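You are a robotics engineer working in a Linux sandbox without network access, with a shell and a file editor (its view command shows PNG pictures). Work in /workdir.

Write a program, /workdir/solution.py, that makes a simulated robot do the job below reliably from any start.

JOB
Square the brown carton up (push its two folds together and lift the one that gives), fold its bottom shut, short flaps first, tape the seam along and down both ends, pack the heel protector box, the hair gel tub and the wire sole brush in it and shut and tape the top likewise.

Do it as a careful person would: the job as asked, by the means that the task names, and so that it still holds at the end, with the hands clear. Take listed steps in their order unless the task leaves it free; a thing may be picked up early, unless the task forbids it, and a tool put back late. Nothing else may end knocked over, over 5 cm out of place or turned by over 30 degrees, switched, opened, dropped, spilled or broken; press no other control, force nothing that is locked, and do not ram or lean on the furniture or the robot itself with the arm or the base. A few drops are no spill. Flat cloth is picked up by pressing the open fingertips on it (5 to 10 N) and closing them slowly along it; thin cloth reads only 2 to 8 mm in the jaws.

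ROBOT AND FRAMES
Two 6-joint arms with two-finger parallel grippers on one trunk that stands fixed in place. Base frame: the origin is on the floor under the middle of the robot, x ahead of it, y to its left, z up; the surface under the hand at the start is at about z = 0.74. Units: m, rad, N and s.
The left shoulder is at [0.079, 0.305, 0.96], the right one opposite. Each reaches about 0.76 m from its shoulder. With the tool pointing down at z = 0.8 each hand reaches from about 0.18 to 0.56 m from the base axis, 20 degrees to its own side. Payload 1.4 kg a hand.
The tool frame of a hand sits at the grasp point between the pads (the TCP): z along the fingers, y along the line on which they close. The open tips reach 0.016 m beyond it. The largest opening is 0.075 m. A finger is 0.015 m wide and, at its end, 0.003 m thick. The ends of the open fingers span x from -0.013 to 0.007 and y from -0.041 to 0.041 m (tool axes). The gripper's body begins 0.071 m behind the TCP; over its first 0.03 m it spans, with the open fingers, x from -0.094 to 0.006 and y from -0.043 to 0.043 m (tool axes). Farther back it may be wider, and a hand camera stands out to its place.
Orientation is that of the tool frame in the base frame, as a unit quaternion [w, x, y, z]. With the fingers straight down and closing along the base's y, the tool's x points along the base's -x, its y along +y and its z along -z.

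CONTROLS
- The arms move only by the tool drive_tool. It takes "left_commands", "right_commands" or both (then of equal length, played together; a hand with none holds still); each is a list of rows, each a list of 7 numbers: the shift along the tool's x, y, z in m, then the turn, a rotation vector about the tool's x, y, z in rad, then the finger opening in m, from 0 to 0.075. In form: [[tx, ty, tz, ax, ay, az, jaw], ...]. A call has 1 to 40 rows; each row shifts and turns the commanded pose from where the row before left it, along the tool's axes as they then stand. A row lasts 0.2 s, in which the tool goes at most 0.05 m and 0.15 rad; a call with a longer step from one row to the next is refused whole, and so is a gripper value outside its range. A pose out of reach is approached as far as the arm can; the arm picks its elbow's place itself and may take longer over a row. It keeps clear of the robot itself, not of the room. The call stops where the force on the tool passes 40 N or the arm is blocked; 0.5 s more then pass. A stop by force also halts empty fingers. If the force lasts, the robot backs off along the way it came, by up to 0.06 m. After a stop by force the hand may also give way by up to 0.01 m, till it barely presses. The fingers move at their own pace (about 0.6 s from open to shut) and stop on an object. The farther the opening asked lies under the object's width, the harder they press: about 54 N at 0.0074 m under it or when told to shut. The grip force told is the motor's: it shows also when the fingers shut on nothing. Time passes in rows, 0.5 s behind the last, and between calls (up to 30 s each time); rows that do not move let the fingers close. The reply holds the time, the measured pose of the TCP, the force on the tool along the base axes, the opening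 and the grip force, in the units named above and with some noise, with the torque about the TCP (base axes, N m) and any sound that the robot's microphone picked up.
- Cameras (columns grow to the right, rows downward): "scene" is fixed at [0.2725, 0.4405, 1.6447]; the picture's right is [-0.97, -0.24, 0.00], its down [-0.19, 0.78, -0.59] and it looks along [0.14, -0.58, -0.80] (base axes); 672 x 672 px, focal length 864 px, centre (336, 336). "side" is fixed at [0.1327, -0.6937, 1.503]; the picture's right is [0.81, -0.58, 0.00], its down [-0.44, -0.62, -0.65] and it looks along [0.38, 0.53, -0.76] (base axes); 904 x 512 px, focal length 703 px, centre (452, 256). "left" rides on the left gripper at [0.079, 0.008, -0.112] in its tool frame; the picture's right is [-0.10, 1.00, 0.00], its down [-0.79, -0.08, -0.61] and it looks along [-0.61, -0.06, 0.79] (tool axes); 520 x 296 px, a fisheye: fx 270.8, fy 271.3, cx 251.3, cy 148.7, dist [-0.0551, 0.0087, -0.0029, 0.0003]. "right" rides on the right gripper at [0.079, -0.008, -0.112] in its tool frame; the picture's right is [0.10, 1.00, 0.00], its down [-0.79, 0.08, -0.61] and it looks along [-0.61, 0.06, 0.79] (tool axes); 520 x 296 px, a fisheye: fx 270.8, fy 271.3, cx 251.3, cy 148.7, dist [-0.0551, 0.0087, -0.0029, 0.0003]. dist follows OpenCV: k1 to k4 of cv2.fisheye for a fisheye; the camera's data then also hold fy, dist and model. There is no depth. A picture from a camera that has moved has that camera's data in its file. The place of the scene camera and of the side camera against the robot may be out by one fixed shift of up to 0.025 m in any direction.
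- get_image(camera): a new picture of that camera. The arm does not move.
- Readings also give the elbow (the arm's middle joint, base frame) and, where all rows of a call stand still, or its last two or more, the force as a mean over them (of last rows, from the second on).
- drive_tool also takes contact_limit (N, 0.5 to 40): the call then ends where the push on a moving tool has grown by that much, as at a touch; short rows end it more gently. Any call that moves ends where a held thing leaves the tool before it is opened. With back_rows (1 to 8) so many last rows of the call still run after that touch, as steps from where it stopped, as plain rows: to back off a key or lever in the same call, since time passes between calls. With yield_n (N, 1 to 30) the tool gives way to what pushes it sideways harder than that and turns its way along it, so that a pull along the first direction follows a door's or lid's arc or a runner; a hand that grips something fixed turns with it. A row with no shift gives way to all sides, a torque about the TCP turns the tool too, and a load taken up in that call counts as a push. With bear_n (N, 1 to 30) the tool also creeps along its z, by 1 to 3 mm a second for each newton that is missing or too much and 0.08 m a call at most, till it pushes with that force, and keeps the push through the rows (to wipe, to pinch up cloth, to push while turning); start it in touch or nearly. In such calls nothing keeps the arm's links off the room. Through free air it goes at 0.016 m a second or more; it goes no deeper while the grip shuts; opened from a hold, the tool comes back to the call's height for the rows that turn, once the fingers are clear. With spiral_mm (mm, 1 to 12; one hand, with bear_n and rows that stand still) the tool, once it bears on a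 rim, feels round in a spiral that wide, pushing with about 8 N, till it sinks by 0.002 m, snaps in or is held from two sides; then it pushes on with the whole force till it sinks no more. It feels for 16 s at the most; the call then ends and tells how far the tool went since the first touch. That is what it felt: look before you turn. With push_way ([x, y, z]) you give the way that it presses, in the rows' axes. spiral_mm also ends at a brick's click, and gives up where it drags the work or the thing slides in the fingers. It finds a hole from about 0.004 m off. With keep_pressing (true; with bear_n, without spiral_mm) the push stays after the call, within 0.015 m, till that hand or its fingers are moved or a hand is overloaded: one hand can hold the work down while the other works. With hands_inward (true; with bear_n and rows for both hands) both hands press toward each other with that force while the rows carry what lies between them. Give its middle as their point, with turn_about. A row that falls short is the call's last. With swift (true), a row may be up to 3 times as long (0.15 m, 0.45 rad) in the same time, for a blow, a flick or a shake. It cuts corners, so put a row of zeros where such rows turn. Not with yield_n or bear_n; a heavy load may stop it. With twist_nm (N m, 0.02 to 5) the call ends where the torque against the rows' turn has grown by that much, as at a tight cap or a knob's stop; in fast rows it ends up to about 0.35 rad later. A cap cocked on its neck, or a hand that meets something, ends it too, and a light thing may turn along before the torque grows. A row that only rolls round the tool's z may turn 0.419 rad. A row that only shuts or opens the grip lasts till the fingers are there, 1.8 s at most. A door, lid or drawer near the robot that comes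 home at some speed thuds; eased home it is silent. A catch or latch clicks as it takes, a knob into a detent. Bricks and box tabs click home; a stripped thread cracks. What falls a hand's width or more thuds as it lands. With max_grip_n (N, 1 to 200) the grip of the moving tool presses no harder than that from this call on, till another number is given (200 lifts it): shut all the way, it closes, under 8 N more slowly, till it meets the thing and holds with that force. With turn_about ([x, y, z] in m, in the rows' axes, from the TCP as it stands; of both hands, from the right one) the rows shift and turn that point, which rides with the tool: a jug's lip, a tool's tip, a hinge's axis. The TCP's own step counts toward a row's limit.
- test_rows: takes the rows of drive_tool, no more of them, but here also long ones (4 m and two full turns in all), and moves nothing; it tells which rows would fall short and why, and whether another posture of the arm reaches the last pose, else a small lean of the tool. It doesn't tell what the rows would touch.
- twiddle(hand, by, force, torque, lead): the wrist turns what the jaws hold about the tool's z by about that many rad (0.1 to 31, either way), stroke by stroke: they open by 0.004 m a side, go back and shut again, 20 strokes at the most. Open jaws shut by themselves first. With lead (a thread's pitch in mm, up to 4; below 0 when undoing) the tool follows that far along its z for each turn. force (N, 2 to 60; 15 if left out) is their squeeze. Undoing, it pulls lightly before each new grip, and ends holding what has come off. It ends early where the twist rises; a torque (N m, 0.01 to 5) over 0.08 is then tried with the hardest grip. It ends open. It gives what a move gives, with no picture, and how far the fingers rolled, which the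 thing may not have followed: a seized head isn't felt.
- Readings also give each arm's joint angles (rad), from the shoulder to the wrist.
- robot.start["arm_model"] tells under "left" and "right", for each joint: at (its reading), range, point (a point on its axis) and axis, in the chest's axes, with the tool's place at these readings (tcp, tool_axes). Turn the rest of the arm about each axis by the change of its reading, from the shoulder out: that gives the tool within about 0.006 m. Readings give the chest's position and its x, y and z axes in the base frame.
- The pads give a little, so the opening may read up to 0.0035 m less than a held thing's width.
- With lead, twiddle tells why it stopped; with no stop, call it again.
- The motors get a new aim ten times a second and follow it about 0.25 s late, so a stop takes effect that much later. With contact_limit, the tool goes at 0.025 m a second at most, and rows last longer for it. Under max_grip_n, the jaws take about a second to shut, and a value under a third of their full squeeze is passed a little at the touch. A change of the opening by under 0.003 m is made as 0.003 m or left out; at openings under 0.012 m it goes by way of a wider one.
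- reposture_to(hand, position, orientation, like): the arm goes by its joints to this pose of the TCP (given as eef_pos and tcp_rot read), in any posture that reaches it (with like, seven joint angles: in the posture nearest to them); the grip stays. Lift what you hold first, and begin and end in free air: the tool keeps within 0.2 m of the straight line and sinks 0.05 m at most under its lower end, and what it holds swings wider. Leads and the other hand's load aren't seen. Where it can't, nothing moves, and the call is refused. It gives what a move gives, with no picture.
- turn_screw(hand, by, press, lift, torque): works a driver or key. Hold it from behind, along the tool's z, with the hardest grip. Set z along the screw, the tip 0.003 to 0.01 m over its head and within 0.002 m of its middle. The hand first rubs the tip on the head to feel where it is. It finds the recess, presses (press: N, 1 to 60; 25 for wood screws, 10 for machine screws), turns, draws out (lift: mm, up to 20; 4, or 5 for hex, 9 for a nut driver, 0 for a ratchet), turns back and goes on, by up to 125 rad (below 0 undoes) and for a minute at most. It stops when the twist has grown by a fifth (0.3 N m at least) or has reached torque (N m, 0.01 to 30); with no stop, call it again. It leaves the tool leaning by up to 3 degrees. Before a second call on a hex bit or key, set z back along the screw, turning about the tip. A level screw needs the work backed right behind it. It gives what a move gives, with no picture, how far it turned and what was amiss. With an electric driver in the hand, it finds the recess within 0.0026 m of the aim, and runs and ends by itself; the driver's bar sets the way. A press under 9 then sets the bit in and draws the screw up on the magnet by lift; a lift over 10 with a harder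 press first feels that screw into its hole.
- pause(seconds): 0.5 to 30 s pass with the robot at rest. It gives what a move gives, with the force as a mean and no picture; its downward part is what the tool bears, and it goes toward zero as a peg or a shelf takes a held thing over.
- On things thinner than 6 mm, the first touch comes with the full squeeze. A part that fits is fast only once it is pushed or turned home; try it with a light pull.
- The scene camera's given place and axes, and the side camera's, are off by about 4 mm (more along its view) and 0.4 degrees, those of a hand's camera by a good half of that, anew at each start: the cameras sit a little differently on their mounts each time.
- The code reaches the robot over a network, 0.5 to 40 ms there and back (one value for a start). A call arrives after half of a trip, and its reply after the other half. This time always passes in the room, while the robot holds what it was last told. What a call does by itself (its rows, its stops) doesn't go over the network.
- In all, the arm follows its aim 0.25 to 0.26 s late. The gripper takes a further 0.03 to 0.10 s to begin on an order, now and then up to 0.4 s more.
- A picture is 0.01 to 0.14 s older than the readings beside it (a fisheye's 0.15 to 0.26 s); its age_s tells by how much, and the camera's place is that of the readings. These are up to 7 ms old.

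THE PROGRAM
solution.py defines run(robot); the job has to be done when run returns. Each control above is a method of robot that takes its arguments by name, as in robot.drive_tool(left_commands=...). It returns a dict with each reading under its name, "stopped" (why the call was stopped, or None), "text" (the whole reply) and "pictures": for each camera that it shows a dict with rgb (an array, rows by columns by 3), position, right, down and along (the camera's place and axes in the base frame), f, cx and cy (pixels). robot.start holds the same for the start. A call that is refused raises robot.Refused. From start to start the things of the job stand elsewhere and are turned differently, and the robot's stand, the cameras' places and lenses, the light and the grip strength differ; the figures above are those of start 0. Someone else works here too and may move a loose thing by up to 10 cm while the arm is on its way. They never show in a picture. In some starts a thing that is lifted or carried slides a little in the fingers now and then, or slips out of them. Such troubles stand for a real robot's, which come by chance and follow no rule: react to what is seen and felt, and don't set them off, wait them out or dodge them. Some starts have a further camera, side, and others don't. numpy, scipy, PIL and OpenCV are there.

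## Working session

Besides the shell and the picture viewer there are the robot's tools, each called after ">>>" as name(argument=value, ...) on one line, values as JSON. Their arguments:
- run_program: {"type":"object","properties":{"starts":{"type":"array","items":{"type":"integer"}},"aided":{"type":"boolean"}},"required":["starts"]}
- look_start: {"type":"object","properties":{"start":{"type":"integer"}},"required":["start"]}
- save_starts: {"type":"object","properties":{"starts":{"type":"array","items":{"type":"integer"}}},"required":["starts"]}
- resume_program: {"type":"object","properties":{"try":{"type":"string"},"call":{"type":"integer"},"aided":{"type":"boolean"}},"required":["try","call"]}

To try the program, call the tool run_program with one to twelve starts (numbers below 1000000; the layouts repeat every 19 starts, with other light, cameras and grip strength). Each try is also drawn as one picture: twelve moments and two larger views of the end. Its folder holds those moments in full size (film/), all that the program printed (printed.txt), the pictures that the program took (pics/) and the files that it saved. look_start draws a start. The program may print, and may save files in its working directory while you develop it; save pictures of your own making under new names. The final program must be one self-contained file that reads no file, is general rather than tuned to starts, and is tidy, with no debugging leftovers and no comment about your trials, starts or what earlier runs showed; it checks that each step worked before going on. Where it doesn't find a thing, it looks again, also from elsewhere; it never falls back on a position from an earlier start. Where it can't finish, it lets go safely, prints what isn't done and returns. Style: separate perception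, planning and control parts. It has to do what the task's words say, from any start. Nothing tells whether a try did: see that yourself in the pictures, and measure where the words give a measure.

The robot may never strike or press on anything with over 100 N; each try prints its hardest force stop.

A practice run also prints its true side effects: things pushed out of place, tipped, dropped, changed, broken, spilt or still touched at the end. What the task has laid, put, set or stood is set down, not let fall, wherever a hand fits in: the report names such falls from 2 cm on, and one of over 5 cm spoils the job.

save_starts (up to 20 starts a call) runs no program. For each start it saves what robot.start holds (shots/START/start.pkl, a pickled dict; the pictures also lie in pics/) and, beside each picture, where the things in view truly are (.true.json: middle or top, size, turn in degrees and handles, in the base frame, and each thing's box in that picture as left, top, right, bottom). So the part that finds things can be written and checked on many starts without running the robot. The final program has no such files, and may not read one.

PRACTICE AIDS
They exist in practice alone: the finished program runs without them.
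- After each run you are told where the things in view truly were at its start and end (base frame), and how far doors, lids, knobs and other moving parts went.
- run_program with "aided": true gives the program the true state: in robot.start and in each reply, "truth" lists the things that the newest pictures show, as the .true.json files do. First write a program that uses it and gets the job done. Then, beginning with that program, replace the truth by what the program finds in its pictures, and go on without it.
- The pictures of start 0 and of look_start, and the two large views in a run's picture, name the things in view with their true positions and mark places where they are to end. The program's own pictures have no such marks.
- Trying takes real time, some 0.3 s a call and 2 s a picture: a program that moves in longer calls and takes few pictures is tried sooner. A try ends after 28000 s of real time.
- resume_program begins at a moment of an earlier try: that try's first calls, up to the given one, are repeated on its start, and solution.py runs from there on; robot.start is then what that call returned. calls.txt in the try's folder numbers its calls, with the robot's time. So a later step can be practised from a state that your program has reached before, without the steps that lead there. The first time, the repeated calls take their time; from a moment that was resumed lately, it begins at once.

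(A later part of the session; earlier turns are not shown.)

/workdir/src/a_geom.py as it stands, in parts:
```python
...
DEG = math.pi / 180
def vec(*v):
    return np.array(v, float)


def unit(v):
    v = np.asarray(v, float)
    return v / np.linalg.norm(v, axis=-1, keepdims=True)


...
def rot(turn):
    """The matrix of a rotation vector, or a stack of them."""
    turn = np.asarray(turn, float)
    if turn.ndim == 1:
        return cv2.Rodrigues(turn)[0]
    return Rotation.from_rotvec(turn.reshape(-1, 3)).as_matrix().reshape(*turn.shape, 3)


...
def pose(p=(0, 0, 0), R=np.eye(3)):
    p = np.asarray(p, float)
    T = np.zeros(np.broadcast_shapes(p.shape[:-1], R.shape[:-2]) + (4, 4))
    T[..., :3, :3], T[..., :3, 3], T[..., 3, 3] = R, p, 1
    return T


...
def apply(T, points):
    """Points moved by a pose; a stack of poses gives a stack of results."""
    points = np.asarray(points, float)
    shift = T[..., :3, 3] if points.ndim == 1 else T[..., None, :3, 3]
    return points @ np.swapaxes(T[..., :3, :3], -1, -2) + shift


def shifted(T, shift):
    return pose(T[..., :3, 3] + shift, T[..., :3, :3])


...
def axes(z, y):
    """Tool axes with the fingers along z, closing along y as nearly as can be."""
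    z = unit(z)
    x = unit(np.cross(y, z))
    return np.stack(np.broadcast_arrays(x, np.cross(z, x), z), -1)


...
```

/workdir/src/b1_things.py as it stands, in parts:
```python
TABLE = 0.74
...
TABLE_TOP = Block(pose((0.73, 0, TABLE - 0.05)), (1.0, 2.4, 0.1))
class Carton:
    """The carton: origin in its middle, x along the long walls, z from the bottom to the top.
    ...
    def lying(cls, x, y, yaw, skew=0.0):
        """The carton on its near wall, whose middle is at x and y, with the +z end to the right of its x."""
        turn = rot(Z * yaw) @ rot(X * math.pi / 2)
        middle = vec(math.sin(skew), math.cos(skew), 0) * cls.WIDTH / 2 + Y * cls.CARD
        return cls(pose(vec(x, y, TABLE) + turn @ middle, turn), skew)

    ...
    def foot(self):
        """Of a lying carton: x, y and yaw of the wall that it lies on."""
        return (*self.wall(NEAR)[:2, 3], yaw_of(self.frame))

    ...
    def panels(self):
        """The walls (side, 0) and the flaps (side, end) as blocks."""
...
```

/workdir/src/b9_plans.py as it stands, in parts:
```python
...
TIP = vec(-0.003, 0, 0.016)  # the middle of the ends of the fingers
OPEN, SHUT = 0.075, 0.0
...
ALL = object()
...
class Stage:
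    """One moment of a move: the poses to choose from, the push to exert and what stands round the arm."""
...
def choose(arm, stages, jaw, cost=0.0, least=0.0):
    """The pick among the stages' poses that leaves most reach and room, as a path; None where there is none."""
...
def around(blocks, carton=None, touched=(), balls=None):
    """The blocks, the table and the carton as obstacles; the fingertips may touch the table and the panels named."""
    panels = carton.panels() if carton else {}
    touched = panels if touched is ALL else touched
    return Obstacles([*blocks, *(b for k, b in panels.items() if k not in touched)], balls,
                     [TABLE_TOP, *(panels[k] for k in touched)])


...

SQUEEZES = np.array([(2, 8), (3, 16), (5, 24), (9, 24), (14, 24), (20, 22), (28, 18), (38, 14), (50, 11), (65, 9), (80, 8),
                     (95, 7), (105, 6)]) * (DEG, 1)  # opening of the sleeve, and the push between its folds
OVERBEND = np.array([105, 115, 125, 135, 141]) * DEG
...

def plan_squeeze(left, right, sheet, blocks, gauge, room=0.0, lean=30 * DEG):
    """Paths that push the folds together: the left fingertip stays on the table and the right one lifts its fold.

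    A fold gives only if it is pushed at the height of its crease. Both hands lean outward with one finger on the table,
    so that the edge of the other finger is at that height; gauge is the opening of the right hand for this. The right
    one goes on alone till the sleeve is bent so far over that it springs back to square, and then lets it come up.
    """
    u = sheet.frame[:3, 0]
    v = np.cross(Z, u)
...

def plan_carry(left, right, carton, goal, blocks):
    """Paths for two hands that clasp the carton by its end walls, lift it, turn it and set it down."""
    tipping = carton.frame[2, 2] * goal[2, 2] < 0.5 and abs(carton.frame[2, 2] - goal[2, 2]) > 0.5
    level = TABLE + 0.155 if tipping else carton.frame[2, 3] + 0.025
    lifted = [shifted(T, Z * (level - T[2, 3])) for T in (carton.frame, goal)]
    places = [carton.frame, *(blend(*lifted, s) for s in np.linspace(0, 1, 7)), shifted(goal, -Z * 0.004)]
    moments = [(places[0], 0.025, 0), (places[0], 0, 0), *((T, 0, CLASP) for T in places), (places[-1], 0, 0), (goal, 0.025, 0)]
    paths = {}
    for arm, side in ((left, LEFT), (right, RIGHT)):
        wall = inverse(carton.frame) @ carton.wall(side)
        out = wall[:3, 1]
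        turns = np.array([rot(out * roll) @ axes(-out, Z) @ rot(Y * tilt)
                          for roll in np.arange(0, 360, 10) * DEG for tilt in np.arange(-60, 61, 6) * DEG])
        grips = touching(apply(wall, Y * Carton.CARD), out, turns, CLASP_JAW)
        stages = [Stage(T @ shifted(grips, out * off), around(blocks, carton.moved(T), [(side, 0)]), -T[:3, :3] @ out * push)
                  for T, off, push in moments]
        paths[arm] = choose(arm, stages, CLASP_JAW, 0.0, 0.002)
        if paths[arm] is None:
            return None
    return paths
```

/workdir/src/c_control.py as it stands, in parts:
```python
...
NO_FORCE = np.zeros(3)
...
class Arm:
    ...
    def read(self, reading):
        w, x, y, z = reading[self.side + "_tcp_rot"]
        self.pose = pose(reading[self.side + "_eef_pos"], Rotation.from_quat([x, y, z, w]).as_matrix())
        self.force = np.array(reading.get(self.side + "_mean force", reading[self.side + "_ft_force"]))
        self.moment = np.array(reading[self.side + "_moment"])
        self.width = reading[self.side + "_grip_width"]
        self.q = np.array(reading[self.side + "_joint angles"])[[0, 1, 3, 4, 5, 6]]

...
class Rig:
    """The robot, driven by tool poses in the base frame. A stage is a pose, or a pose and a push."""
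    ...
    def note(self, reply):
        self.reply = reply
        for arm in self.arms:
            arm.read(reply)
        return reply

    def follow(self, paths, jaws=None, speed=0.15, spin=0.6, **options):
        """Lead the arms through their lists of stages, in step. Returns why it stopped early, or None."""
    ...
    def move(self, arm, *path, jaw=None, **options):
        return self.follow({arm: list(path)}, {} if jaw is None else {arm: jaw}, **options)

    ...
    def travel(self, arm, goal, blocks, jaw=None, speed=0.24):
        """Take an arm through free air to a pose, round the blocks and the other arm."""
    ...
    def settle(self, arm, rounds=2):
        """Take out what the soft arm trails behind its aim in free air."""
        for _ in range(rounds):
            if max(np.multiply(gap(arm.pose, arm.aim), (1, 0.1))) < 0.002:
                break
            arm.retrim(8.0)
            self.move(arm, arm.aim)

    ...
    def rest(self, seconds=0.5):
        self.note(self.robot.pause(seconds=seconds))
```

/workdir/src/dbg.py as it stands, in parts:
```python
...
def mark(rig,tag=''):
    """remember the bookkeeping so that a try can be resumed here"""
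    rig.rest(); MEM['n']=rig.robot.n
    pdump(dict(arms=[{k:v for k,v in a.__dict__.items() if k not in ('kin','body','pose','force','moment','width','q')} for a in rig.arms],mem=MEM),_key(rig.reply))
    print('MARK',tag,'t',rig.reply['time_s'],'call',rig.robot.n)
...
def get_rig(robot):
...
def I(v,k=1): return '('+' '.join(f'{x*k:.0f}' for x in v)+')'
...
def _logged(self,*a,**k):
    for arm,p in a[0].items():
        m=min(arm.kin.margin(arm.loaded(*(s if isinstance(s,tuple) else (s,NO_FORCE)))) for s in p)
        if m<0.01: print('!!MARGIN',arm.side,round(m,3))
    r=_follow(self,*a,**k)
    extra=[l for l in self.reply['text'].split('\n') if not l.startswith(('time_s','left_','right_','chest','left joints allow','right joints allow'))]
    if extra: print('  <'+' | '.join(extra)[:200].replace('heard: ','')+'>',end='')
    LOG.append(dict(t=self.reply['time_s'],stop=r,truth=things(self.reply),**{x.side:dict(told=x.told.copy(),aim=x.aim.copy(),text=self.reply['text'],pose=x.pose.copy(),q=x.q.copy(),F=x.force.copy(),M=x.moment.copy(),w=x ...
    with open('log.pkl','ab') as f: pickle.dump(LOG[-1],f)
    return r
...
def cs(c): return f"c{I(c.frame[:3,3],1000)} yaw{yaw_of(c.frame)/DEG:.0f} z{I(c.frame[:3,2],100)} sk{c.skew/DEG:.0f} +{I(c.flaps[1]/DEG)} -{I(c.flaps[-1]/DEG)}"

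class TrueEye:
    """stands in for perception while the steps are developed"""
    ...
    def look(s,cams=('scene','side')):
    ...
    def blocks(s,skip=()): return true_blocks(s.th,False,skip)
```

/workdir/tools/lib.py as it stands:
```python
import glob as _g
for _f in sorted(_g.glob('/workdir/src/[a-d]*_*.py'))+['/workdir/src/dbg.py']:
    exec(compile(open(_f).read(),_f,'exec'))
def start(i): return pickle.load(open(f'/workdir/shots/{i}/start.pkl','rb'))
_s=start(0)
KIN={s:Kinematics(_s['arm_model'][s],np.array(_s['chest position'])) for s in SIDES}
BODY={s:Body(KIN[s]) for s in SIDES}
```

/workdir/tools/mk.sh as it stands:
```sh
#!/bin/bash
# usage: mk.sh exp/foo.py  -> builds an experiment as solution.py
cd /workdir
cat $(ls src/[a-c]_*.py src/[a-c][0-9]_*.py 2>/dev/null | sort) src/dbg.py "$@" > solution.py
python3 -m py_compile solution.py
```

View /workdir/start0/pics/000_scene.png

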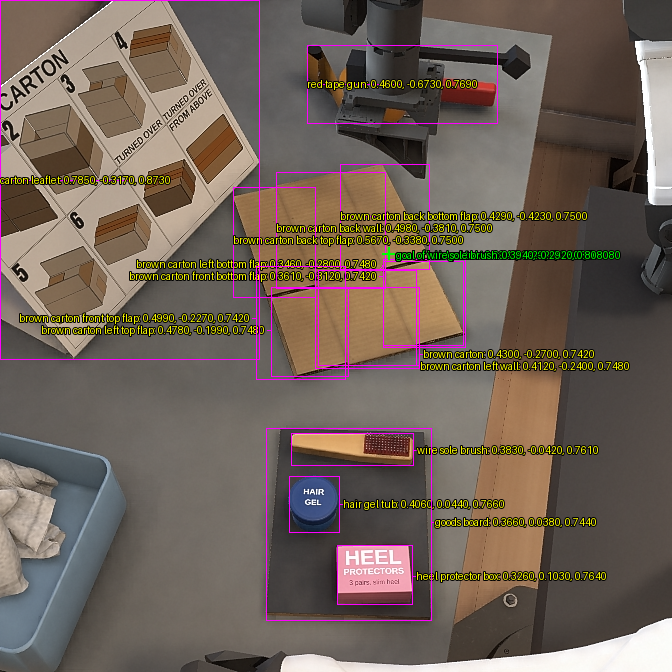

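```bash
cd /workdir; cat exp/close.py exp/gun.py exp/h1.py
```

```text
RIGHT,FAR,LEFT,NEAR=range(4)
def space(carton, blocks, touched=(), balls=None, also=()):
    p=carton.panels()
    return Obstacles(list(blocks)+[b for k,b in p.items() if k not in touched], balls, [p[k] for k in touched]+list(also))
def plan_fold(arm, carton, blocks, side, angles, along=0.0, radius=0.05, force=lambda a:0.0, balls=None, state=None, jaw=0.0, turns=TURNS, cost=0.0, least=0.0):
    stages=[]
    for i,a in enumerate([angles[0]]+list(angles)):
        c=(state(a) if state else carton).folded({side:a}); F=c.flap(side,1); n=F[:3,1]
        x=along*np.sign(F[:3,0]@(c.frame[:3,0] if side%2 else c.frame[:3,1]))
        p=apply(F,[x,Carton.CARD+(0.02 if i==0 else 0),radius])
        stages.append(Stage(touching(p,n,turns,jaw),space(c,blocks,[(side,1),(side,0)]+[(k,1) for k in range(4) if c.flaps[1][k]>80*DEG and a>70*DEG and k!=side],None if balls is None else balls[min(i,len(balls)-1)],[c.folded({side:max(c.flaps[1][side]*0,a-25*DEG)}).panels()[side,1]]),-n*force(a)*(i>0)))
        into=-turns[:,:,2]@n; cost=cost+np.where(into<-0.3,np.inf,2*np.maximum(0,0.25-into)/len(angles))
    return choose(arm,stages,jaw,cost,least)
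def balls_of(arm,path,jaw=0.0): return [arm.balls(T,jaw) for T,_ in path]
def plan_hold(R,c,blocks,balls=None):
    u,f=c.frame[:3,0],c.frame[:3,1]
    c1=c.folded({LEFT:93*DEG,RIGHT:93*DEG}); turns=turns_about(u); off=np.repeat([-0.02,-0.01,0,0.01],len(turns)); turns=np.tile(turns,(4,1,1))
    top=apply(c.frame,[0,0,Carton.HINGE[0]+Carton.CARD])+np.outer(off,f)
    c2=c1.folded({NEAR:45*DEG}); T=[(0,1),(2,1)]
    def space(cc,blocks,T): return Obstacles(blocks+[b for k,b in cc.panels().items() if k not in T],balls)
    stg=[Stage(touching(top+Z*h,Z,turns,OPEN),space(cc,blocks,T),-Z*p) for h,cc,p in ((0.04,c1,0),(-0.006,c1,1),(-0.006,c2,1))]
    out=choose(R,stg,OPEN,0.5*(1+turns[:,2,2])); print('hold',R.note,end=' ')
    if out is None: why(R,stg,OPEN,1)
    return out
def plan_long(L,R,c,blocks,hold):
    c1=c.folded({LEFT:93*DEG,RIGHT:93*DEG}); rb=balls_of(R,hold,OPEN)
    near=plan_fold(L,c1,blocks,NEAR,np.array([0,15,30,45,60,75,90])*DEG,along=-0.04,force=lambda a:3+2*a,balls=[rb[2]]*5+[None]); print('near',L.note,end=' ')
    c3=c1.folded({NEAR:90*DEG})
    far=plan_fold(R,c3,blocks,FAR,np.array([0,15,30,45,60,75,90])*DEG,along=0.03,force=lambda a:3+2*a,balls=balls_of(L,near)[-1:]); print('far',R.note)
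    return near,far
def plan_seam(L,c,blocks,x=-0.055,jaw=0.05,push=16):
    c=c.folded(dict.fromkeys(range(4),90*DEG)); f=c.frame[:3,1]
    turns=np.concatenate([turns_about(rot(Z*a*DEG)@f) for a in range(-40,41,10)])
    top=apply(c.frame,[x,0,Carton.HINGE[1]+Carton.CARD])
    stg=[Stage(touching(top,Z,turns,jaw),space(c,blocks,[(k,1) for k in range(4)]),-Z*push)]
    return choose(L,stg,jaw,1-np.abs(turns[:,:,1]@f)+2*np.abs(turns[:,:,2]@c.frame[:3,0]-0.65))
def plan_crease(arm,c,blocks,side,depth=0.03):
    W=c.wall(side); n=W[:3,1]; f=c.frame[:3,1]
    turns=turns_about(n); off=np.repeat([-0.04,-0.03,-0.02,-0.01,0,0.01],len(turns)); turns=np.tile(turns,(6,1,1))
    cc=c.folded({side:120*DEG}); sp=Obstacles(blocks+[b for k,b in cc.panels().items() if k not in ((side,1),(side,0))])
    at=lambda inward,h: pose(apply(W,[0,-inward,Carton.HINGE[0]+h])+np.outer(off,f)-turns@TIP,turns)
    out=choose(arm,[Stage(at(*k),sp) for k in ((0.014,0.055),(0.014,-depth),(0.0,-depth))],0.055,0.3*(1+turns[:,2,2])); print('crease',arm.note,end=' ')
    return out
def plan_both_long(L,R,c,blocks,A=np.array([0,15,30,45,60,75,90])*DEG):
    both=lambda a: c.folded({NEAR:a,FAR:a,LEFT:90*DEG,RIGHT:90*DEG}); force=lambda a: 3+2*a
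    far=plan_fold(R,c,blocks,FAR,A,state=both,radius=0.045,force=force); print('far',R.note,end=' ')
    near=plan_fold(L,c,blocks,NEAR,A,state=both,radius=0.045,force=force,balls=balls_of(R,far),least=-0.01); print('near',L.note)
    return near,far
def plan_roll(arm,c,blocks,side,angles=np.array([0,15,30,45,60,76])*DEG,push=8):
    """pinch a long flap near its left end and turn it in"""
    u=c.frame[:3,0]; s=np.sign(c.flap(side,1)[:3,0]@u)
    psi=np.arange(30,131,5)*DEG
    z=np.outer(np.sin(psi),X*s)-np.outer(np.cos(psi),Z)
    holds=pose((-s*0.078,Carton.CARD/2,0.047),np.concatenate([axes(z,Y),axes(z,-Y)]))
    back=holds@pose(-Z*0.055); stages=[]
    for a,h,p in [(angles[0],back,0)]+[(a,holds,push) for a in angles]+[(angles[-1],back,0)]:
        cc=c.folded({side:a,LEFT:90*DEG,RIGHT:90*DEG})
        sp=Obstacles(blocks+[b for k,b in cc.panels().items() if k not in ((side,1),(LEFT,1),(LEFT,0))])
        stages.append(Stage(cc.flap(side,1)@h,sp,-Z*p))
    out=choose(arm,stages,0.01,np.tile(np.abs(psi-75*DEG),2)*0.3,-0.02); print('roll',side,arm.note,end=' ')
    if out is None: why(arm,stages,0.01,1)
    return out
def plan_second(R,c,blocks,side,balls):
    c=c.folded({LEFT:90*DEG,RIGHT:90*DEG,4-side:76*DEG})
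    out=plan_fold(R,c,blocks,side,np.array([0,12,24,36,48,60,75,90])*DEG,along=0.01,radius=0.052,force=lambda a:min(7,3+12*a),balls=[balls],cost=1.0+TURNS[:,:,0]@c.frame[:3,1]); print('second',R.note)
    return out
def plan_near_again(L,c,blocks,balls,jaw=0.045):
    """push the near flap shut with the fingers that will then straddle the seam"""
    c=c.folded({LEFT:90*DEG,RIGHT:90*DEG,FAR:90*DEG}); f=c.frame[:3,1]; u=c.frame[:3,0]
    turns=np.concatenate([turns_about(rot(Z*a*DEG)@f) for a in range(-40,41,10)])
    cost=1-np.abs(turns[:,:,1]@f)+2*np.abs(turns[:,:,2]@u-0.65)
    out=plan_fold(L,c,blocks,NEAR,np.array([20,35,50,65,80,90])*DEG,along=-0.05,radius=0.047,force=lambda a:3*a,balls=[balls],turns=turns,cost=cost); print('again',L.note)
    return out
def plan_clamp(L,c,blocks,x=-0.05,push=16):
    """close both long flaps with one hand"""
    u,f=c.frame[:3,0],c.frame[:3,1]; turns=turns_about(f); stages=[]
    for a,h,p in ((48,0.03,0),(48,0,4),(60,0,10),(75,0,13),(90,0,push)):
        cc=c.folded({LEFT:90*DEG,RIGHT:90*DEG,NEAR:a*DEG,FAR:a*DEG})
        top=apply(c.frame,[x,0,Carton.HINGE[1]+Carton.CARD+0.047*math.cos(a*DEG)+h])
        stages.append(Stage(touching(top,Z,turns,0.05),space(cc,blocks,[(k,1) for k in range(4)]),-Z*p))
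    out=choose(L,stages,0.06,2*np.abs(turns[:,:,2]@u-0.65)); print('clamp',L.note)
    return out
def plan_press(arm,c,blocks,side,along,balls,push=10):
    F=c.flap(side,1,86*DEG); n=F[:3,1]; s=np.sign(F[:3,0]@c.frame[:3,0])
    p=apply(F,[s*along,Carton.CARD,0.05]); cc=c.folded({side:86*DEG})
    far=[cc.folded({4-side:a*DEG}).panels()[4-side,1] for a in (0,45,80)]
    sp=Obstacles(blocks+far+[b for k,b in cc.panels().items() if k[1]!=1],balls,[b for k,b in cc.panels().items() if k[1]==1])
    return choose(arm,[Stage(touching(p+n*h,n,TURNS),sp,-Z*f) for h,f in ((0.03,0),(0,push))],0.0,1.5*(1+TURNS[:,2,2]))
def plan_both(L,R,c,blocks,steps=6):
    S=np.linspace(0,1,steps); ang=lambda side,s: c.flaps[1][side]+s*(90*DEG-c.flaps[1][side])
    out={}
    for arm,side,along in ((R,FAR,0.045),(L,NEAR,-0.045)):
        out[arm]=plan_fold(arm,c.folded({4-side:70*DEG}),blocks,side,[ang(side,s) for s in S],along=along,radius=0.05,force=lambda a:6*a,balls=balls_of(R,out[R]) if out else None,least=-0.01)
        print('both',arm.note,I(out[arm][0][0][:3,2],100),end=' ')
    return {a:[T for T,_ in p] for a,p in out.items()}
ROLLER=vec(0.1415,-0.0505,0); RR=0.012
GUN_BALLS=np.array([(x,-0.0177,0,0.015) for x in (-0.145,-0.12,-0.095,-0.07)]+[(0.034+0.032*math.cos(a),0.008+0.032*math.sin(a),0,0.031) for a in np.arange(8)*math.pi/4]+[(0.1,-0.035,0,0.028),(0.135,-0.045,0,0.026),(-0.02,-0.01,-0.01,0.022)])
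def gun_frame(th):
    g=th['red tape gun']
    return pose(g['centre'],rot(Z*g['yaw']*DEG))
def gun_at(p,t,tilt):
    G=rot(np.cross(Z,t)*tilt)@np.column_stack([-Z,-t,np.cross(Z,t)])
    return pose(p-G@ROLLER,G)
def fetch_gun(rig):
    L,R=rig.arms; th=see(rig); G=gun_frame(th); B=true_blocks(th)
    nat=pose([-0.062,-0.0177,0.0],hand()); rev=pose([-0.045,-0.0177,-0.002],hand(math.pi)); up=lambda T,h: shifted(T,Z*h)
    rig.travel(R,up(G@nat,0.09),B,jaw=OPEN); rig.settle(R); rig.move(R,G@nat); rig.settle(R); rig.grip(R,SHUT)
    G2=pose([0.47,-0.54,0.769],rot(Z*62*DEG)); R.weight=3.6; R.weight_at=apply(inverse(nat),[0.015,0,0])
    rig.move(R,up(G@nat,0.03),up(G2@nat,0.03),G2@nat); R.weight=0; rig.move(R,G2@nat); rig.grip(R,OPEN); rig.move(R,up(R.aim,0.09))
    th=see(rig); G2=gun_frame(th); B=true_blocks(th)
    rig.travel(R,up(G2@rev,0.09),B); rig.settle(R); rig.move(R,G2@rev); rig.settle(R); rig.grip(R,SHUT)
    hold=MEM['hold']=inverse(R.pose)@gun_frame(see(rig)); R.aim=R.pose.copy()
    R.weight=3.6; R.weight_at=apply(hold,[0.015,0,0]); R.point=apply(hold,ROLLER); R.cargo=placed(hold,GUN_BALLS)
    rig.move(R,up(R.aim,0.06)); print('hold',I(hold[:3,3],1000),R.width)
def roller(rig,c):
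    R=rig.right; return I(apply(inverse(c.frame),apply(R.pose,R.point))-vec(0.1036,0,0.0518),1000)
def plan_steady(L,c,blocks,balls,push=13):
    spots=np.array([(x,y,0.0518) for x in (0.0,0.03,0.06) for y in (0,0.03)]); T=np.tile(TURNS[::2],(len(spots),1,1)); P=np.repeat(apply(c.frame,spots),len(TURNS[::2]),0)
    sp=Obstacles(blocks,balls,list(c.panels().values()))
    return choose(L,[Stage(touching(P+Z*h,Z,T),sp,-Z*f) for h,f in ((0.03,0),(0,push))],0.0,1.5*(1+T[:,2,2]))
def run(robot):
    rig=get_rig(robot); L,R=rig.arms
    hold=MEM['hold']
    th=see(rig); c=true_carton(th).upright(); B=true_blocks(th,False,skip=['red tape gun']); u=c.frame[:3,0]; A=B+list(c.panels().values())
    at=lambda x,z,tilt: gun_at(apply(c.frame,[x,0,z]),-u,tilt*DEG)@inverse(hold)
    E=0.1036+RR; H=0.0518+RR
    def go(x,z,a,f,tries=2):
        rig.creep({R:[(at(x,z,a),f)]},most=10,tries=tries,speed=0.05); print(roller(rig,c),I(R.force@c.frame[:3,:3]),end=' ')
    go(-0.1,H,58,-Z*5); go(-0.115,H-0.002,60,-Z*1); go(-E-0.01,0.04,62,NO_FORCE)
    p=plan_steady(L,c,B,np.vstack([R.balls(at(-E,z,a)) for z,a in ((0.04,62),(0,62),(0,48))])); print(L.note)
    rig.travel(L,p[0][0],A,jaw=SHUT); rig.settle(L); rig.creep({L:[p[1][0],p[1]]},tries=2); st(rig,'held',[L]); mark(rig)
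    for z in (0.038,0.02,0.005): go(-E,z,62,u*5)
    snap(rig,'down','scene','side'); mark(rig)
    for a in (50,42,34,26,18):
        if a==34:
            go(-E,0.005,50,NO_FORCE,1); L.trim*=0; rig.move(L,p[0][0]); rig.travel(L,pose([0.3,0.42,0.98],hand(0.3)),A)
        print('\n',a,end=''); go(-E+0.002*(a<40),0.005,a,u*4*(a>40),1)
        if 'snap' in rig.reply['text']: break
    rig.move(R,at(-E-0.04,0.02,a),speed=0.05); L.trim*=0; rig.move(L,shifted(L.pose,Z*0.03)); rig.travel(L,pose([0.4,0.3,1.0],hand(-1.2,0.6)),A); see(rig); st(rig,'off',[]); snap(rig,'cut','scene','side','left'); mark(rig)
```

```bash
cd /workdir; cat exp/g2.py; cat exp/p1.py; cat tmp/t.py | head -60
```

```text
ROLLER=vec(0.1415,-0.0505,0)
def run(robot):
    rig=get_rig(robot); L,R=rig.arms
    hold=MEM['hold']; C=MEM['C']
    R.weight=4.0; R.weight_at=apply(hold,[0.015,0,0]); R.point=apply(hold,ROLLER)
    def gun(p,travel,tilt):
        t=vec(math.cos(travel),math.sin(travel),0); side=np.cross(Z,t)
        G=rot(side*tilt)@np.column_stack([-Z,-t,np.cross(-Z,-t)])
        return pose(p-G@ROLLER,G)@inverse(hold)
    p=vec(0.50,-0.29,0.80); tr_=100*DEG; t=vec(math.cos(tr_),math.sin(tr_),0)
    N=['red tape gun']
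    rig.glide(L,pose([0.36,0.3,0.95],hand()))
    rig.reposture(R,gun(p,tr_,25*DEG)); rig.rest(); st(rig,'above',[R],N); print(gap(R.pose,R.aim), R.kin.margin(R.aim), R.q-R.kin.joints(R.told))
    mark(rig)
    p[2]=0.762
    f=-Z*12
    rig.move(R,gun(p,tr_,25*DEG),(gun(p,tr_,25*DEG),f),speed=0.05); rig.rest(); st(rig,'press',[R],N)
    for k in range(3):
        p=p+t*0.03
        rig.move(R,(gun(p,tr_,25*DEG),f),speed=0.05); st(rig,'draw',[R],N)
    snap(rig,'drawn','scene'); mark(rig)
    for a in (0,-25,-45,-60):
        rig.move(R,(gun(p,tr_,a*DEG),f*0.4),speed=0.05); st(rig,f'tilt{a}',[R],N)
    snap(rig,'tilt','scene')
    rig.move(R,gun(p+Z*0.06,tr_,-40*DEG),speed=0.05); st(rig,'up',[R],N)
    snap(rig,'up','scene')
def run(robot):
    rig=get_rig(robot); L,R=rig.arms; rng=np.random.default_rng(1); out=[]
    def rows(A,path,jaw):
        P=[A]+path; return [Rig._row(a,b,jaw) for a,b in zip(P,P[1:])]
    n=0
    while n<130:
        TR=pose([rng.uniform(.3,.5),rng.uniform(-.25,.12),rng.uniform(.85,1.05)],TURNS[rng.integers(len(TURNS))])
        if R.kin.margin(TR)<0.15: continue
        Rl=TURNS[rng.integers(len(TURNS))]; p=TR[:3,3]+rng.normal(0,0.05,3); d=unit(vec(0,1,0)+rng.normal(0,0.4,3))
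        path=[pose(p+d*s,Rl) for s in np.arange(0.3,-0.1,-0.004)]
        gaps=np.array([apart(L.balls(T,0.0),R.balls(TR,0.0)) for T in path])
        if gaps.min()>-0.01 or gaps[0]<0.08: continue
        i=int(np.argmax(gaps<0.07)); path=path[i:i+36]; gaps=gaps[i:i+36]
        if gaps.min()>-0.005 or L.kin.margin(np.array(path)).min()<0.1: continue
        n+=1
        try: t=robot.test_rows(left_commands=rows(L.told,[L.told,path[0]]+path,0.0),right_commands=rows(R.told,[TR,TR]+[TR]*len(path),0.0))['text']
        except robot.Refused as e: t='REF'+str(e)
        out.append((TR,path,t))
        if n<3: print(t[:500])
    pickle.dump(out,open('probe.pkl','wb'))
exec(open('/workdir/tools/lib.py').read())
class Rb: start=start(15)
rig=Rig(Rb); L,R=rig.arms
_ch=choose
def choose(arm,stages,*a):
    m=np.array([arm.margin(s.poses,s.push) for s in stages]); k=m.min(0).argmax(); arm.info=f'{m[:,k].min():5.2f}@{m[:,k].argmin():2d}'
for yaw in (-80,-90,-100,-110):
  for x in (0.40,0.44,0.48):
    s=''
    for y in (-0.24,-0.18,-0.12):
        plan_squeeze(L,R,Carton.lying(x,y,yaw*DEG,88*DEG),[],0.006); s+=f' | {L.info} {R.info}'
    print(yaw,x,s)
```

```bash
cd /workdir; sed -i "s/'left joints allow','right joints allow'))\]/'left joints allow','right joints allow')) and 'stops so far' not in l]/" src/dbg.py; grep -n "stops so far" src/dbg.py | cut -c1-120; python3 tmp/t.py; python3 tools/layouts.py
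```

```text
97:    extra=[l for l in self.reply['text'].split('\n') if not l.startswith(('time_s','left_','right_','chest','left joi
-80 0.4  |  0.96@ 4 -0.95@19 |  1.04@ 4 -0.19@ 6 |  0.97@ 4  0.05@ 6
-80 0.44  |  0.76@ 4 -0.95@19 |  1.01@ 4 -1.08@18 |  0.93@ 4 -0.14@ 6
-80 0.48  |  0.43@ 4 -1.59@ 0 |  0.79@ 4 -1.08@18 |  0.91@ 4 -1.08@16
-90 0.4  |  0.75@ 4 -0.13@ 6 |  0.90@ 4  0.12@ 6 |  0.84@ 4  0.36@ 6
-90 0.44  |  0.40@ 4 -0.47@ 0 |  0.78@ 4  0.02@ 6 |  0.82@ 4  0.27@ 6
-90 0.48  | -0.35@ 4 -1.06@18 |  0.39@ 4 -0.39@ 0 |  0.71@ 4  0.13@ 6
-100 0.4  |  0.32@ 4  0.15@ 6 |  0.75@ 4  0.39@ 6 |  0.75@ 4  0.60@ 4
-100 0.44  | -0.53@ 4  0.09@ 6 |  0.32@ 4  0.34@ 6 |  0.64@ 0  0.57@22
-100 0.48  | -0.59@ 4 -0.01@ 6 | -0.69@ 4  0.27@ 6 | -0.12@ 2  0.48@22
-110 0.4  | -0.71@ 4  0.39@ 6 |  0.08@ 2  0.62@ 4 |  0.52@ 0  0.58@ 4
-110 0.44  | -0.77@ 4  0.39@ 6 | -0.87@ 4  0.60@ 4 | -0.44@ 0  0.57@ 4
-110 0.48  | -0.90@ 2  0.36@ 6 | -0.92@ 4  0.56@22 | -1.03@ 4  0.57@18
[('heel protector box', [0.075, 0.05, 0.032]), ('hair gel tub', [0.054, 0.054, 0.037]), ('wire sole brush', [0.14, 0.03, 0.026]), ('red tape gun', [0.307, 0.125, 0.058]), ('goods board', [0.17, 0.22, 0.008]), ('carton leaflet', [0.42, 0.193, 0.265])]
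[('heel protector box', [0.075, 0.05, 0.032]), ('hair gel tub', [0.054, 0.054, 0.037]), ('wire sole brush', [0.14, 0.03, 0.026]), ('goods board', [0.17, 0.22, 0.008])]
```

View /workdir/tmp/a.png

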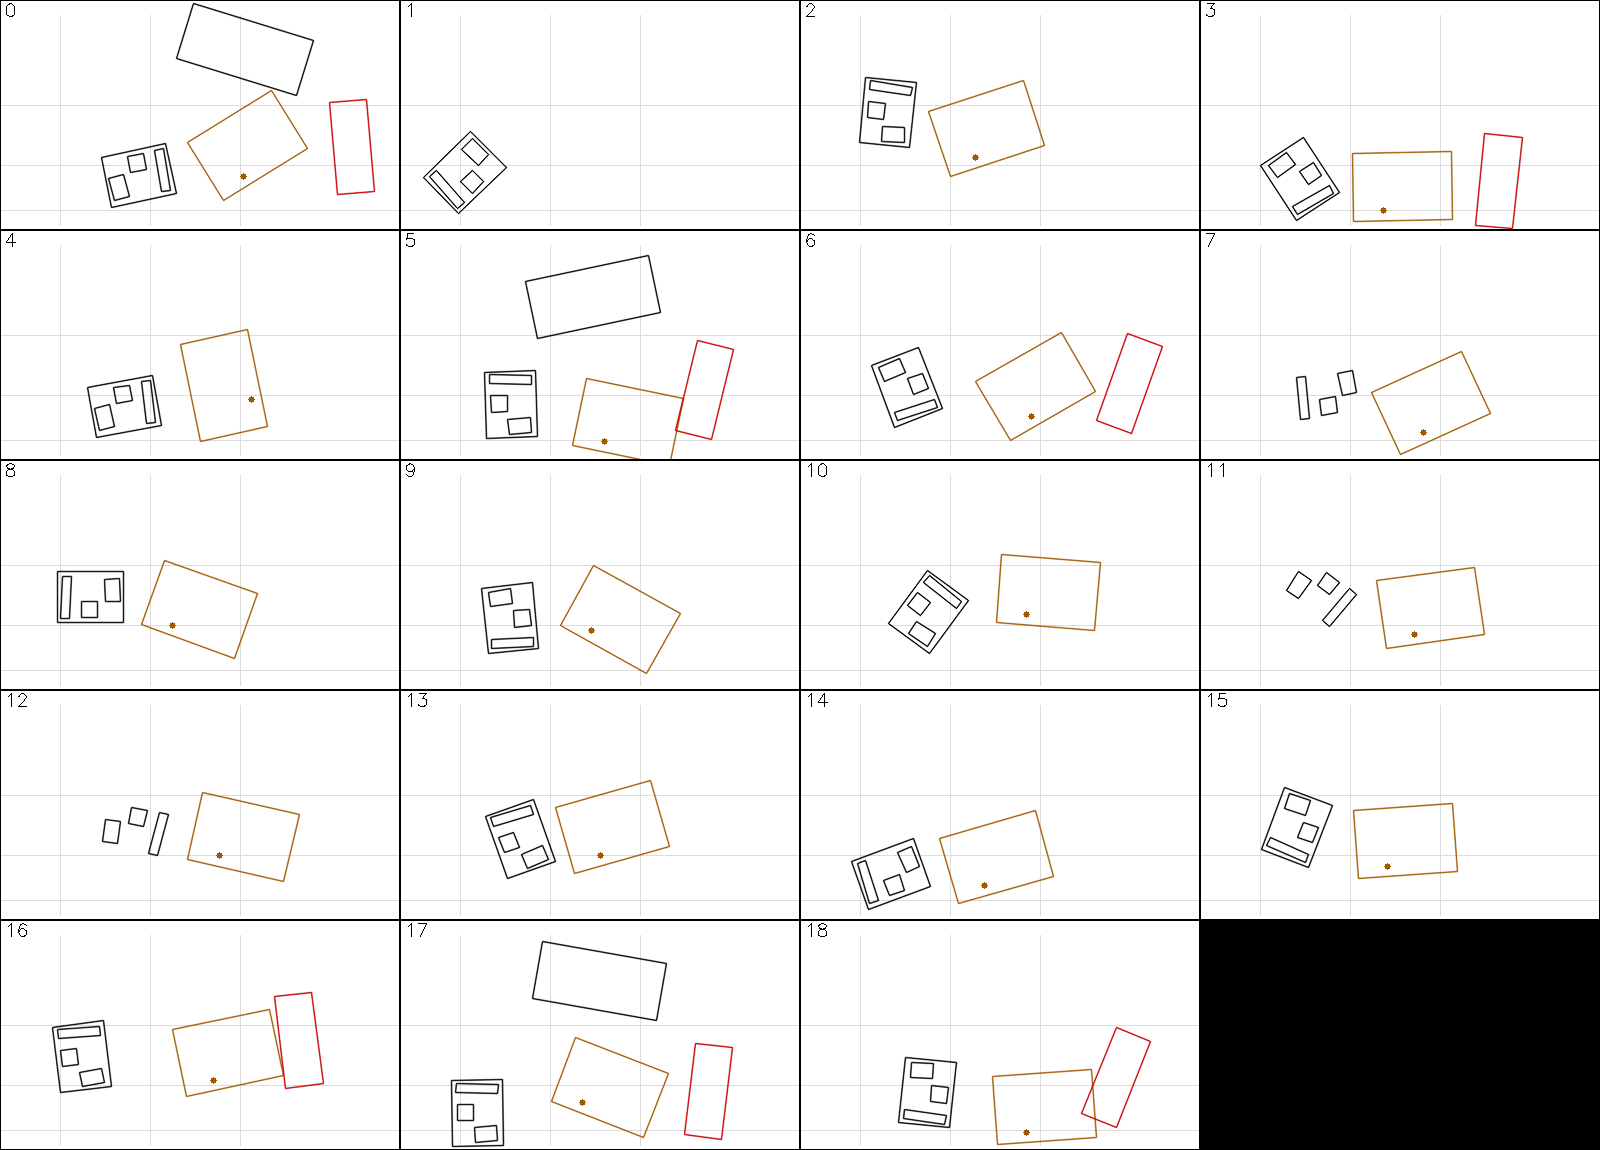

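```bash
cd /workdir; python3 - <<'E'
s=open('src/b9_plans.py').read()
a=s.index("def plan_squeeze"); b=s.index("def plan_carry")
new='''def plan_squeeze(left, right, sheet, blocks, lean=32 * DEG):
    """Paths that push the folds together: the left fingertip stays on the table and the right one lifts its fold.

    A fold gives only if it is pushed at the height of its crease. Both hands are shut and lean outward with one finger
    on the table, so that the edge of the other finger is at that height. The right one goes on alone till the sleeve
    is bent so far over that it springs back to square, and then lets it come up.
    """
    u = sheet.frame[:3, 0]
    v = np.cross(Z, u)
    near_fold = vec(*sheet.foot[:2], TABLE + Carton.CARD) - u * Carton.LENGTH / 2
    yaws, signs = np.tile(np.arange(-24, 25, 4) * DEG, 2), np.repeat([1, -1], 13)

    def wall(opening):
        return u * math.cos(opening) + Z * math.sin(opening)

    def diagonal(opening):
        return u * Carton.LENGTH + wall(opening) * Carton.WIDTH

    def stage(edge, slant, opening, push):
        turns = rot(np.outer(yaws, Z)) @ rot(v * slant) @ axes(-Z, np.outer(signs, u))
        to_edge = TIP - np.sign(slant) * np.outer(signs, Y) * 0.003
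        back = np.sign(slant) * np.outer(0.007 * np.abs(np.sin(yaws)), u)
        sleeve = Carton.lying(*sheet.foot, math.pi / 2 - opening)
        return Stage(pose(edge + back - (turns @ to_edge[..., None])[..., 0], turns), around(blocks, sleeve, ALL), push)

    def far_stage(opening, push, offset=0.0):
        slant = np.interp(opening, (50 * DEG, 135 * DEG), (35 * DEG, 12 * DEG))
        return stage(near_fold + diagonal(opening) + offset, slant, opening, push)

    flat = SQUEEZES[0, 0]
    stages = [stage(near_fold + Z * h - u * 0.016, -lean, flat, -Z * push) for h, push in ((0.04, 0), (0, 3))]
    stages += [stage(near_fold, -lean, min(a, 85 * DEG), unit(diagonal(a)) @ u * u * push - Z * 3) for a, push in SQUEEZES]
    near = choose(left, stages, SHUT, np.abs(yaws))
    stages = [far_stage(flat, -Z * push, Z * h + u * 0.016) for h, push in ((0.04, 0), (0, 3))]
    stages += [far_stage(a, -unit(diagonal(a)) * push - Z * 3 * (a == flat)) for a, push in SQUEEZES]
    stages += [far_stage(a, -wall(a) * 6 + np.cross(wall(a), v) * 4.5) for a in OVERBEND]
    stages += [far_stage(a * DEG, -wall(a * DEG) * push, Z * h) for a, push, h in ((120, 3, 0), (100, 1, 0.003), (85, 0, 0.01))]
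    far = choose(right, stages, SHUT, np.abs(yaws))
    return None if near is None or far is None else {left: near, right: far}


'''
s=s[:a]+new+s[b:]
s=s.replace("(2, 8), (3, 16), (5, 24), (9, 24), (14, 24), (20, 22), (28, 18)","(2, 8), (3, 16), (5, 20), (9, 20), (14, 20), (20, 18), (28, 16)")
open('src/b9_plans.py','w').write(s)
E
cat > tmp/t.py <<'E'
exec(open('/workdir/tools/lib.py').read())
class Rb: start=start(15)
rig=Rig(Rb); L,R=rig.arms
for yaw in (-80,-90,-100,-110):
  for x in (0.38,0.42,0.46):
    s=''
    for y in (-0.26,-0.2,-0.14):
        L.note=R.note=None
        p=plan_squeeze(L,R,Carton.lying(x,y,yaw*DEG,88*DEG),[]); s+=f' | {L.note and L.note[:2]} {R.note and R.note[:2]}'
    print(yaw,x,s)
E
python3 tmp/t.py
cat > exp/s1.py <<'E'
def go(rig,eye,paths,jaw):
    for a,p in paths.items(): rig.travel(a,p[0][0],[TABLE_TOP]+eye.blocks()+list(eye.carton.panels().values()),jaw=jaw)
    for a in paths: rig.settle(a)
def cut(paths,i,j=None): return {a:p[i:j] for a,p in paths.items()}
def run(robot):
    rig=get_rig(robot); L,R=rig.arms; eye=TrueEye(rig); c=eye.look(); print(cs(c))
    p=plan_squeeze(L,R,c,eye.blocks()); print(L.note,R.note); go(rig,eye,p,SHUT)
    def show(tag):
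        c=eye.look(('scene',)); print(tag,f'open {90-c.skew/DEG:.0f} tilt {c.frame[2,0]/DEG:.0f} AB {np.linalg.norm(apply(L.pose,TIP)-apply(R.pose,TIP))*1000:.0f} L',I(apply(L.pose,TIP)-apply(L.aim,TIP),1000),I(L.force),'R',I(apply(R.pose,TIP)-apply(R.aim,TIP),1000),I(R.force),I(c.foot[:2],1000),round(c.foot[2]/DEG))
    for i in range(1,15): rig.follow(cut(p,i,i+1),speed=0.06); show(i)
    mark(rig)
    rig.move(R,p[R][15]); rig.move(L,(L.aim,NO_FORCE),shifted(p[L][0][0],-c.frame[:3,0]*0.06+Z*0.03),speed=0.1); show('L off')
    for s in p[R][16:]: rig.move(R,s,speed=0.06); show('o')
    rig.move(R,shifted(R.aim,Z*0.04+c.frame[:3,0]*0.02)); rig.rest(3); show('end'); mark(rig)
E
tools/mk.sh exp/s1.py
```

```text
-80 0.38  | (0.7, 0.0192) (-0.08, 0.034) | (0.78, 0.0192) (0.18, 0.034) | (0.89, 0.0192) (0.3, 0.034)
-80 0.42  | (0.76, 0.0192) None | (0.84, 0.0192) (0.09, 0.034) | (0.94, 0.0192) (0.34, 0.034)
-80 0.46  | (0.79, 0.0192) None | (0.89, 0.0192) None | (0.99, 0.0192) (0.22, 0.034)
-90 0.38  | (0.91, 0.0192) (0.18, 0.034) | (0.99, 0.0192) (0.32, 0.034) | (0.98, 0.0192) (0.35, 0.034)
-90 0.42  | (0.8, 0.0192) (0.13, 0.034) | (1.01, 0.0192) (0.33, 0.034) | (0.95, 0.0192) (0.33, 0.034)
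-90 0.46  | (0.47, 0.0192) (0.04, 0.034) | (0.84, 0.0192) (0.33, 0.034) | (0.92, 0.0192) (0.29, 0.034)
-100 0.38  | (0.76, 0.0192) (0.31, 0.034) | (0.92, 0.0192) (0.36, 0.034) | (0.86, 0.0192) (0.57, 0.034)
-100 0.42  | (0.41, 0.0192) (0.29, 0.034) | (0.81, 0.0192) (0.33, 0.034) | (0.84, 0.0192) (0.54, 0.034)
-100 0.46  | (0.32, 0.0221) (0.32, 0.034) | (0.43, 0.0192) (0.32, 0.034) | (0.75, 0.0192) (0.48, 0.034)
-110 0.38  | (0.44, 0.0208) (0.35, 0.034) | (0.75, 0.0192) (0.56, 0.034) | (0.78, 0.0192) (0.66, 0.034)
-110 0.42  | (0.12, 0.0221) (0.35, 0.034) | (0.31, 0.0192) (0.56, 0.034) | (0.69, 0.0192) (0.64, 0.034)
-110 0.46  | None (0.32, 0.034) | (0.11, 0.0221) (0.55, 0.034) | (0.32, 0.0208) (0.63, 0.034)
```

>>> resume_program(try="043_start0", call=19, aided=true)

```text
start 0: the program ran to its end; ended at 65 s after 55 calls; force stops 0; side effects: goods board was pushed out of place; picture: runs/047_start0/film.png
truly, at the start (base frame, m): brown carton middle [0.43, -0.27, 0.742], turned -58.0 degrees; heel protector box middle [0.326, 0.103, 0.764], turned -165.0 degrees; brown carton inside top [0.394, -0.292, 0.808], turned -58.0 degrees; hair gel tub middle [0.406, 0.044, 0.766], turned -168.0 degrees; wire sole brush middle [0.383, -0.042, 0.761], turned -171.0 degrees; brown carton front bottom flap middle [0.361, -0.312, 0.742], turned to 0.0 degrees (shut 90.0, open 0.0); brown carton left bottom flap middle [0.346, -0.28, 0.748], turned to 0.0 degrees (shut 90.0, open 0.0); brown carton back bottom flap middle [0.429, -0.423, 0.75], turned to 0.0 degrees (shut 90.0, open 0.0); brown carton left wall middle [0.412, -0.24, 0.748], turned to 2.0 degrees (shut 90.0, open 0.0); brown carton back wall middle [0.498, -0.381, 0.75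], turned to 178.0 degrees (shut 90.0, open 0.0); brown carton left top flap middle [0.478, -0.199, 0.748], turned to 0.0 degrees (shut 90.0, open 0.0); brown carton front top flap middle [0.499, -0.227, 0.742], turned to 0.0 degrees (shut 90.0, open 0.0); brown carton back top flap middle [0.567, -0.338, 0.75], turned to 0.0 degrees (shut 90.0, open 0.0); red tape gun middle [0.46, -0.673, 0.769], turned 5.0 degrees; goods board middle [0.366, 0.038, 0.744], turned -168.0 degrees; carton leaflet middle [0.785, -0.317, 0.873], turned -107.0 degrees
truly, at the end (base frame, m): brown carton middle [0.455, -0.055, 0.76], turned -106.0 degrees; heel protector box middle [0.343, 0.17, 0.764], turned -173.0 degrees; brown carton inside top [0.42, -0.049, 0.831], turned -106.0 degrees; hair gel tub middle [0.413, 0.1, 0.766], turned -176.0 degrees; wire sole brush middle [0.379, 0.027, 0.761], turned 174.0 degrees; brown carton left wall middle [0.465, -0.022, 0.769], turned to 2.0 degrees (shut 90.0, open 0.0); brown carton left bottom flap middle [0.391, -0.001, 0.777], turned to -0.8 degrees (shut 90.0, open 0.0); brown carton front bottom flap middle [0.377, -0.034, 0.77], turned to 1.3 degrees (shut 90.0, open 0.0); brown carton left top flap middle [0.54, -0.042, 0.761], turned to -0.4 degrees (shut 90.0, open 0.0); brown carton front top flap middle [0.533, -0.076, 0.753], turned to 0.9 degrees (shut 90.0, open 0.0); goods board middle [0.373, 0.102, 0.744], turned -176.0 degrees; brown carton back wall middle [0.421, -0.18, 0.761], turned to 178.0 degrees (shut 90.0, open 0.0); brown carton back bottom flap middle [0.343, -0.159, 0.769], turned to 0.5 degrees (shut 90.0, open 0.0); brown carton back top flap middle [0.499, -0.202, 0.753], turned to -0.8 degrees (shut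 90.0, open 0.0); brown carton right wall middle [0.411, -0.214, 0.753], turned to 2.0 degrees (shut 90.0, open 0.0); brown carton right bottom flap middle [0.337, -0.194, 0.761], turned to -0.1 degrees (shut 90.0, open 0.0)
truly, parts that move: brown carton front bottom flap turns from 90 (shut) to 0 (open) degrees: 0 at the start, -0.7 to 1.3 on the way, 1.3 at the end; brown carton left bottom flap turns from 90 (shut) to 0 (open) degrees: 0 at the start, -0.8 to 0.4 on the way, -0.8 at the end; brown carton back bottom flap turns from 90 (shut) to 0 (open) degrees: 0 at the start, 0 to 0.6 on the way, 0.5 at the end; brown carton left wall turns from 90 (shut) to 0 (open) degrees: 2 at the start, 2 to 2 on the way, 2 at the end; brown carton back wall turns from 90 (shut) to 0 (open) degrees: 178 at the start, 178 to 178 on the way, 178 at the end; brown carton left top flap turns from 90 (shut) to 0 (open) degrees: 0 at the start, -0.4 to 0.4 on the way, -0.4 at the end; brown carton front top flap turns from 90 (shut) to 0 (open) degrees: 0 at the start, 0 to 0.9 on the way, 0.9 at the end; brown carton back top flap turns from 90 (shut) to 0 (open) degrees: 0 at the start, -0.8 to 0 on the way, -0.8 at the end
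resume at [29.3     0.442  -0.0823  0.7983  0.3765 -0.4562  0.7949] nearest 0.00024494897427829084
c(412 -273 746) yaw-99 z(-99 16 -1) sk88 +(-0 1 0 0) -(0 0 0 0)
(0.42, 0.0053, 0.006) (0.32, 0.0335, 0.0335)
1 open 2 tilt -0 AB 375 L (-2 4 4) (-1 2 4) R (0 -4 -5) (-3 3 3) (423 -209) -99
2 open 2 tilt -0 AB 330 L (-1 -0 6) (-4 11 4) R (-3 6 -4) (-1 -8 1) (424 -203) -100
3 open 2 tilt 1 AB 324 L (-2 -3 7) (-6 20 5) R (-2 9 -0) (-1 -16 -2) (425 -203) -100
4 open 2 tilt 2 AB 321 L (-2 -4 8) (9 16 2) R (-2 10 0) (-1 -21 -2) (425 -203) -100
5 open 2 tilt 3 AB 321 L (-2 -4 9) (16 9 2) R (-3 9 -0) (-3 -18 0) (425 -203) -100
6 open 2 tilt 5 AB 321 L (-2 -4 8) (7 16 3) R (-2 8 -2) (-3 -19 -0) (425 -203) -100
7 open 2 tilt 7 AB 322 L (-2 -3 7) (-6 24 5) R (-2 5 -3) (-2 -17 1) (425 -202) -100
8 open 2 tilt 10 AB 322 L (-2 -3 7) (-0 17 3) R (-2 -0 -4) (-2 -16 1) (425 -201) -100
9 open 2 tilt 13 AB 322 L (-1 -2 7) (5 10 3) R (-2 -9 -5) (-1 -18 2) (426 -200) -99
10 open 2 tilt 16 AB 323 L (-1 -1 6) (-2 12 6) R (0 -24 -9) (-3 -15 4) (427 -199) -99
11 open 2 tilt 19 AB 323 L (-0 1 6) (4 5 3) R (5 -46 -9) (2 -21 6) (430 -197) -97
12 open 2 tilt 21 AB 322 L (0 2 6) (4 7 5) R (16 -72 -6) (-3 -22 9) (435 -195) -94
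13 open 2 tilt 23 AB 322 L (2 9 5) (-2 9 5) R (34 -95 2) (-2 -21 9) (443 -188) -90
14 open 2 tilt 24 AB 322 L (2 10 5) (-5 10 6) R (48 -113 12) (1 -24 10) (449 -187) -87
MARK  t 48.9 call 53
L off open 2 tilt 13 AB 325 L (3 36 -18) (4 5 -4) R (7 -36 -12) (-1 -7 4) (446 -92) -97
o open 2 tilt -3 AB 244 L (-5 8 -12) (2 -1 -1) R (-5 -6 -17) (-3 0 0) (455 -55) -106
o open 2 tilt -3 AB 223 L (-5 7 -12) (0 -1 -1) R (-7 -6 -17) (-6 -0 0) (455 -55) -106
o open 2 tilt -3 AB 211 L (-5 7 -12) (2 -0 -2) R (-8 -12 -17) (1 -2 -1) (455 -55) -106
o open 2 tilt -3 AB 204 L (-5 7 -11) (3 -1 -2) R (-8 -16 -17) (6 0 0) (455 -55) -106
o open 2 tilt -3 AB 237 L (-5 7 -11) (2 -1 -2) R (-5 -9 -11) (1 1 -2) (455 -55) -106
o open 2 tilt -3 AB 275 L (-5 7 -11) (2 0 -1) R (-1 -1 -6) (-2 1 -1) (455 -55) -106
o open 2 tilt -3 AB 309 L (-5 7 -11) (1 -0 -1) R (-1 1 0) (1 0 -0) (455 -55) -106
end open 2 tilt -3 AB 338 L (-4 7 -10) (2 -1 -1) R (-1 2 -3) (-0 0 -1) (455 -55) -106
MARK  t 64.7 call 74
```

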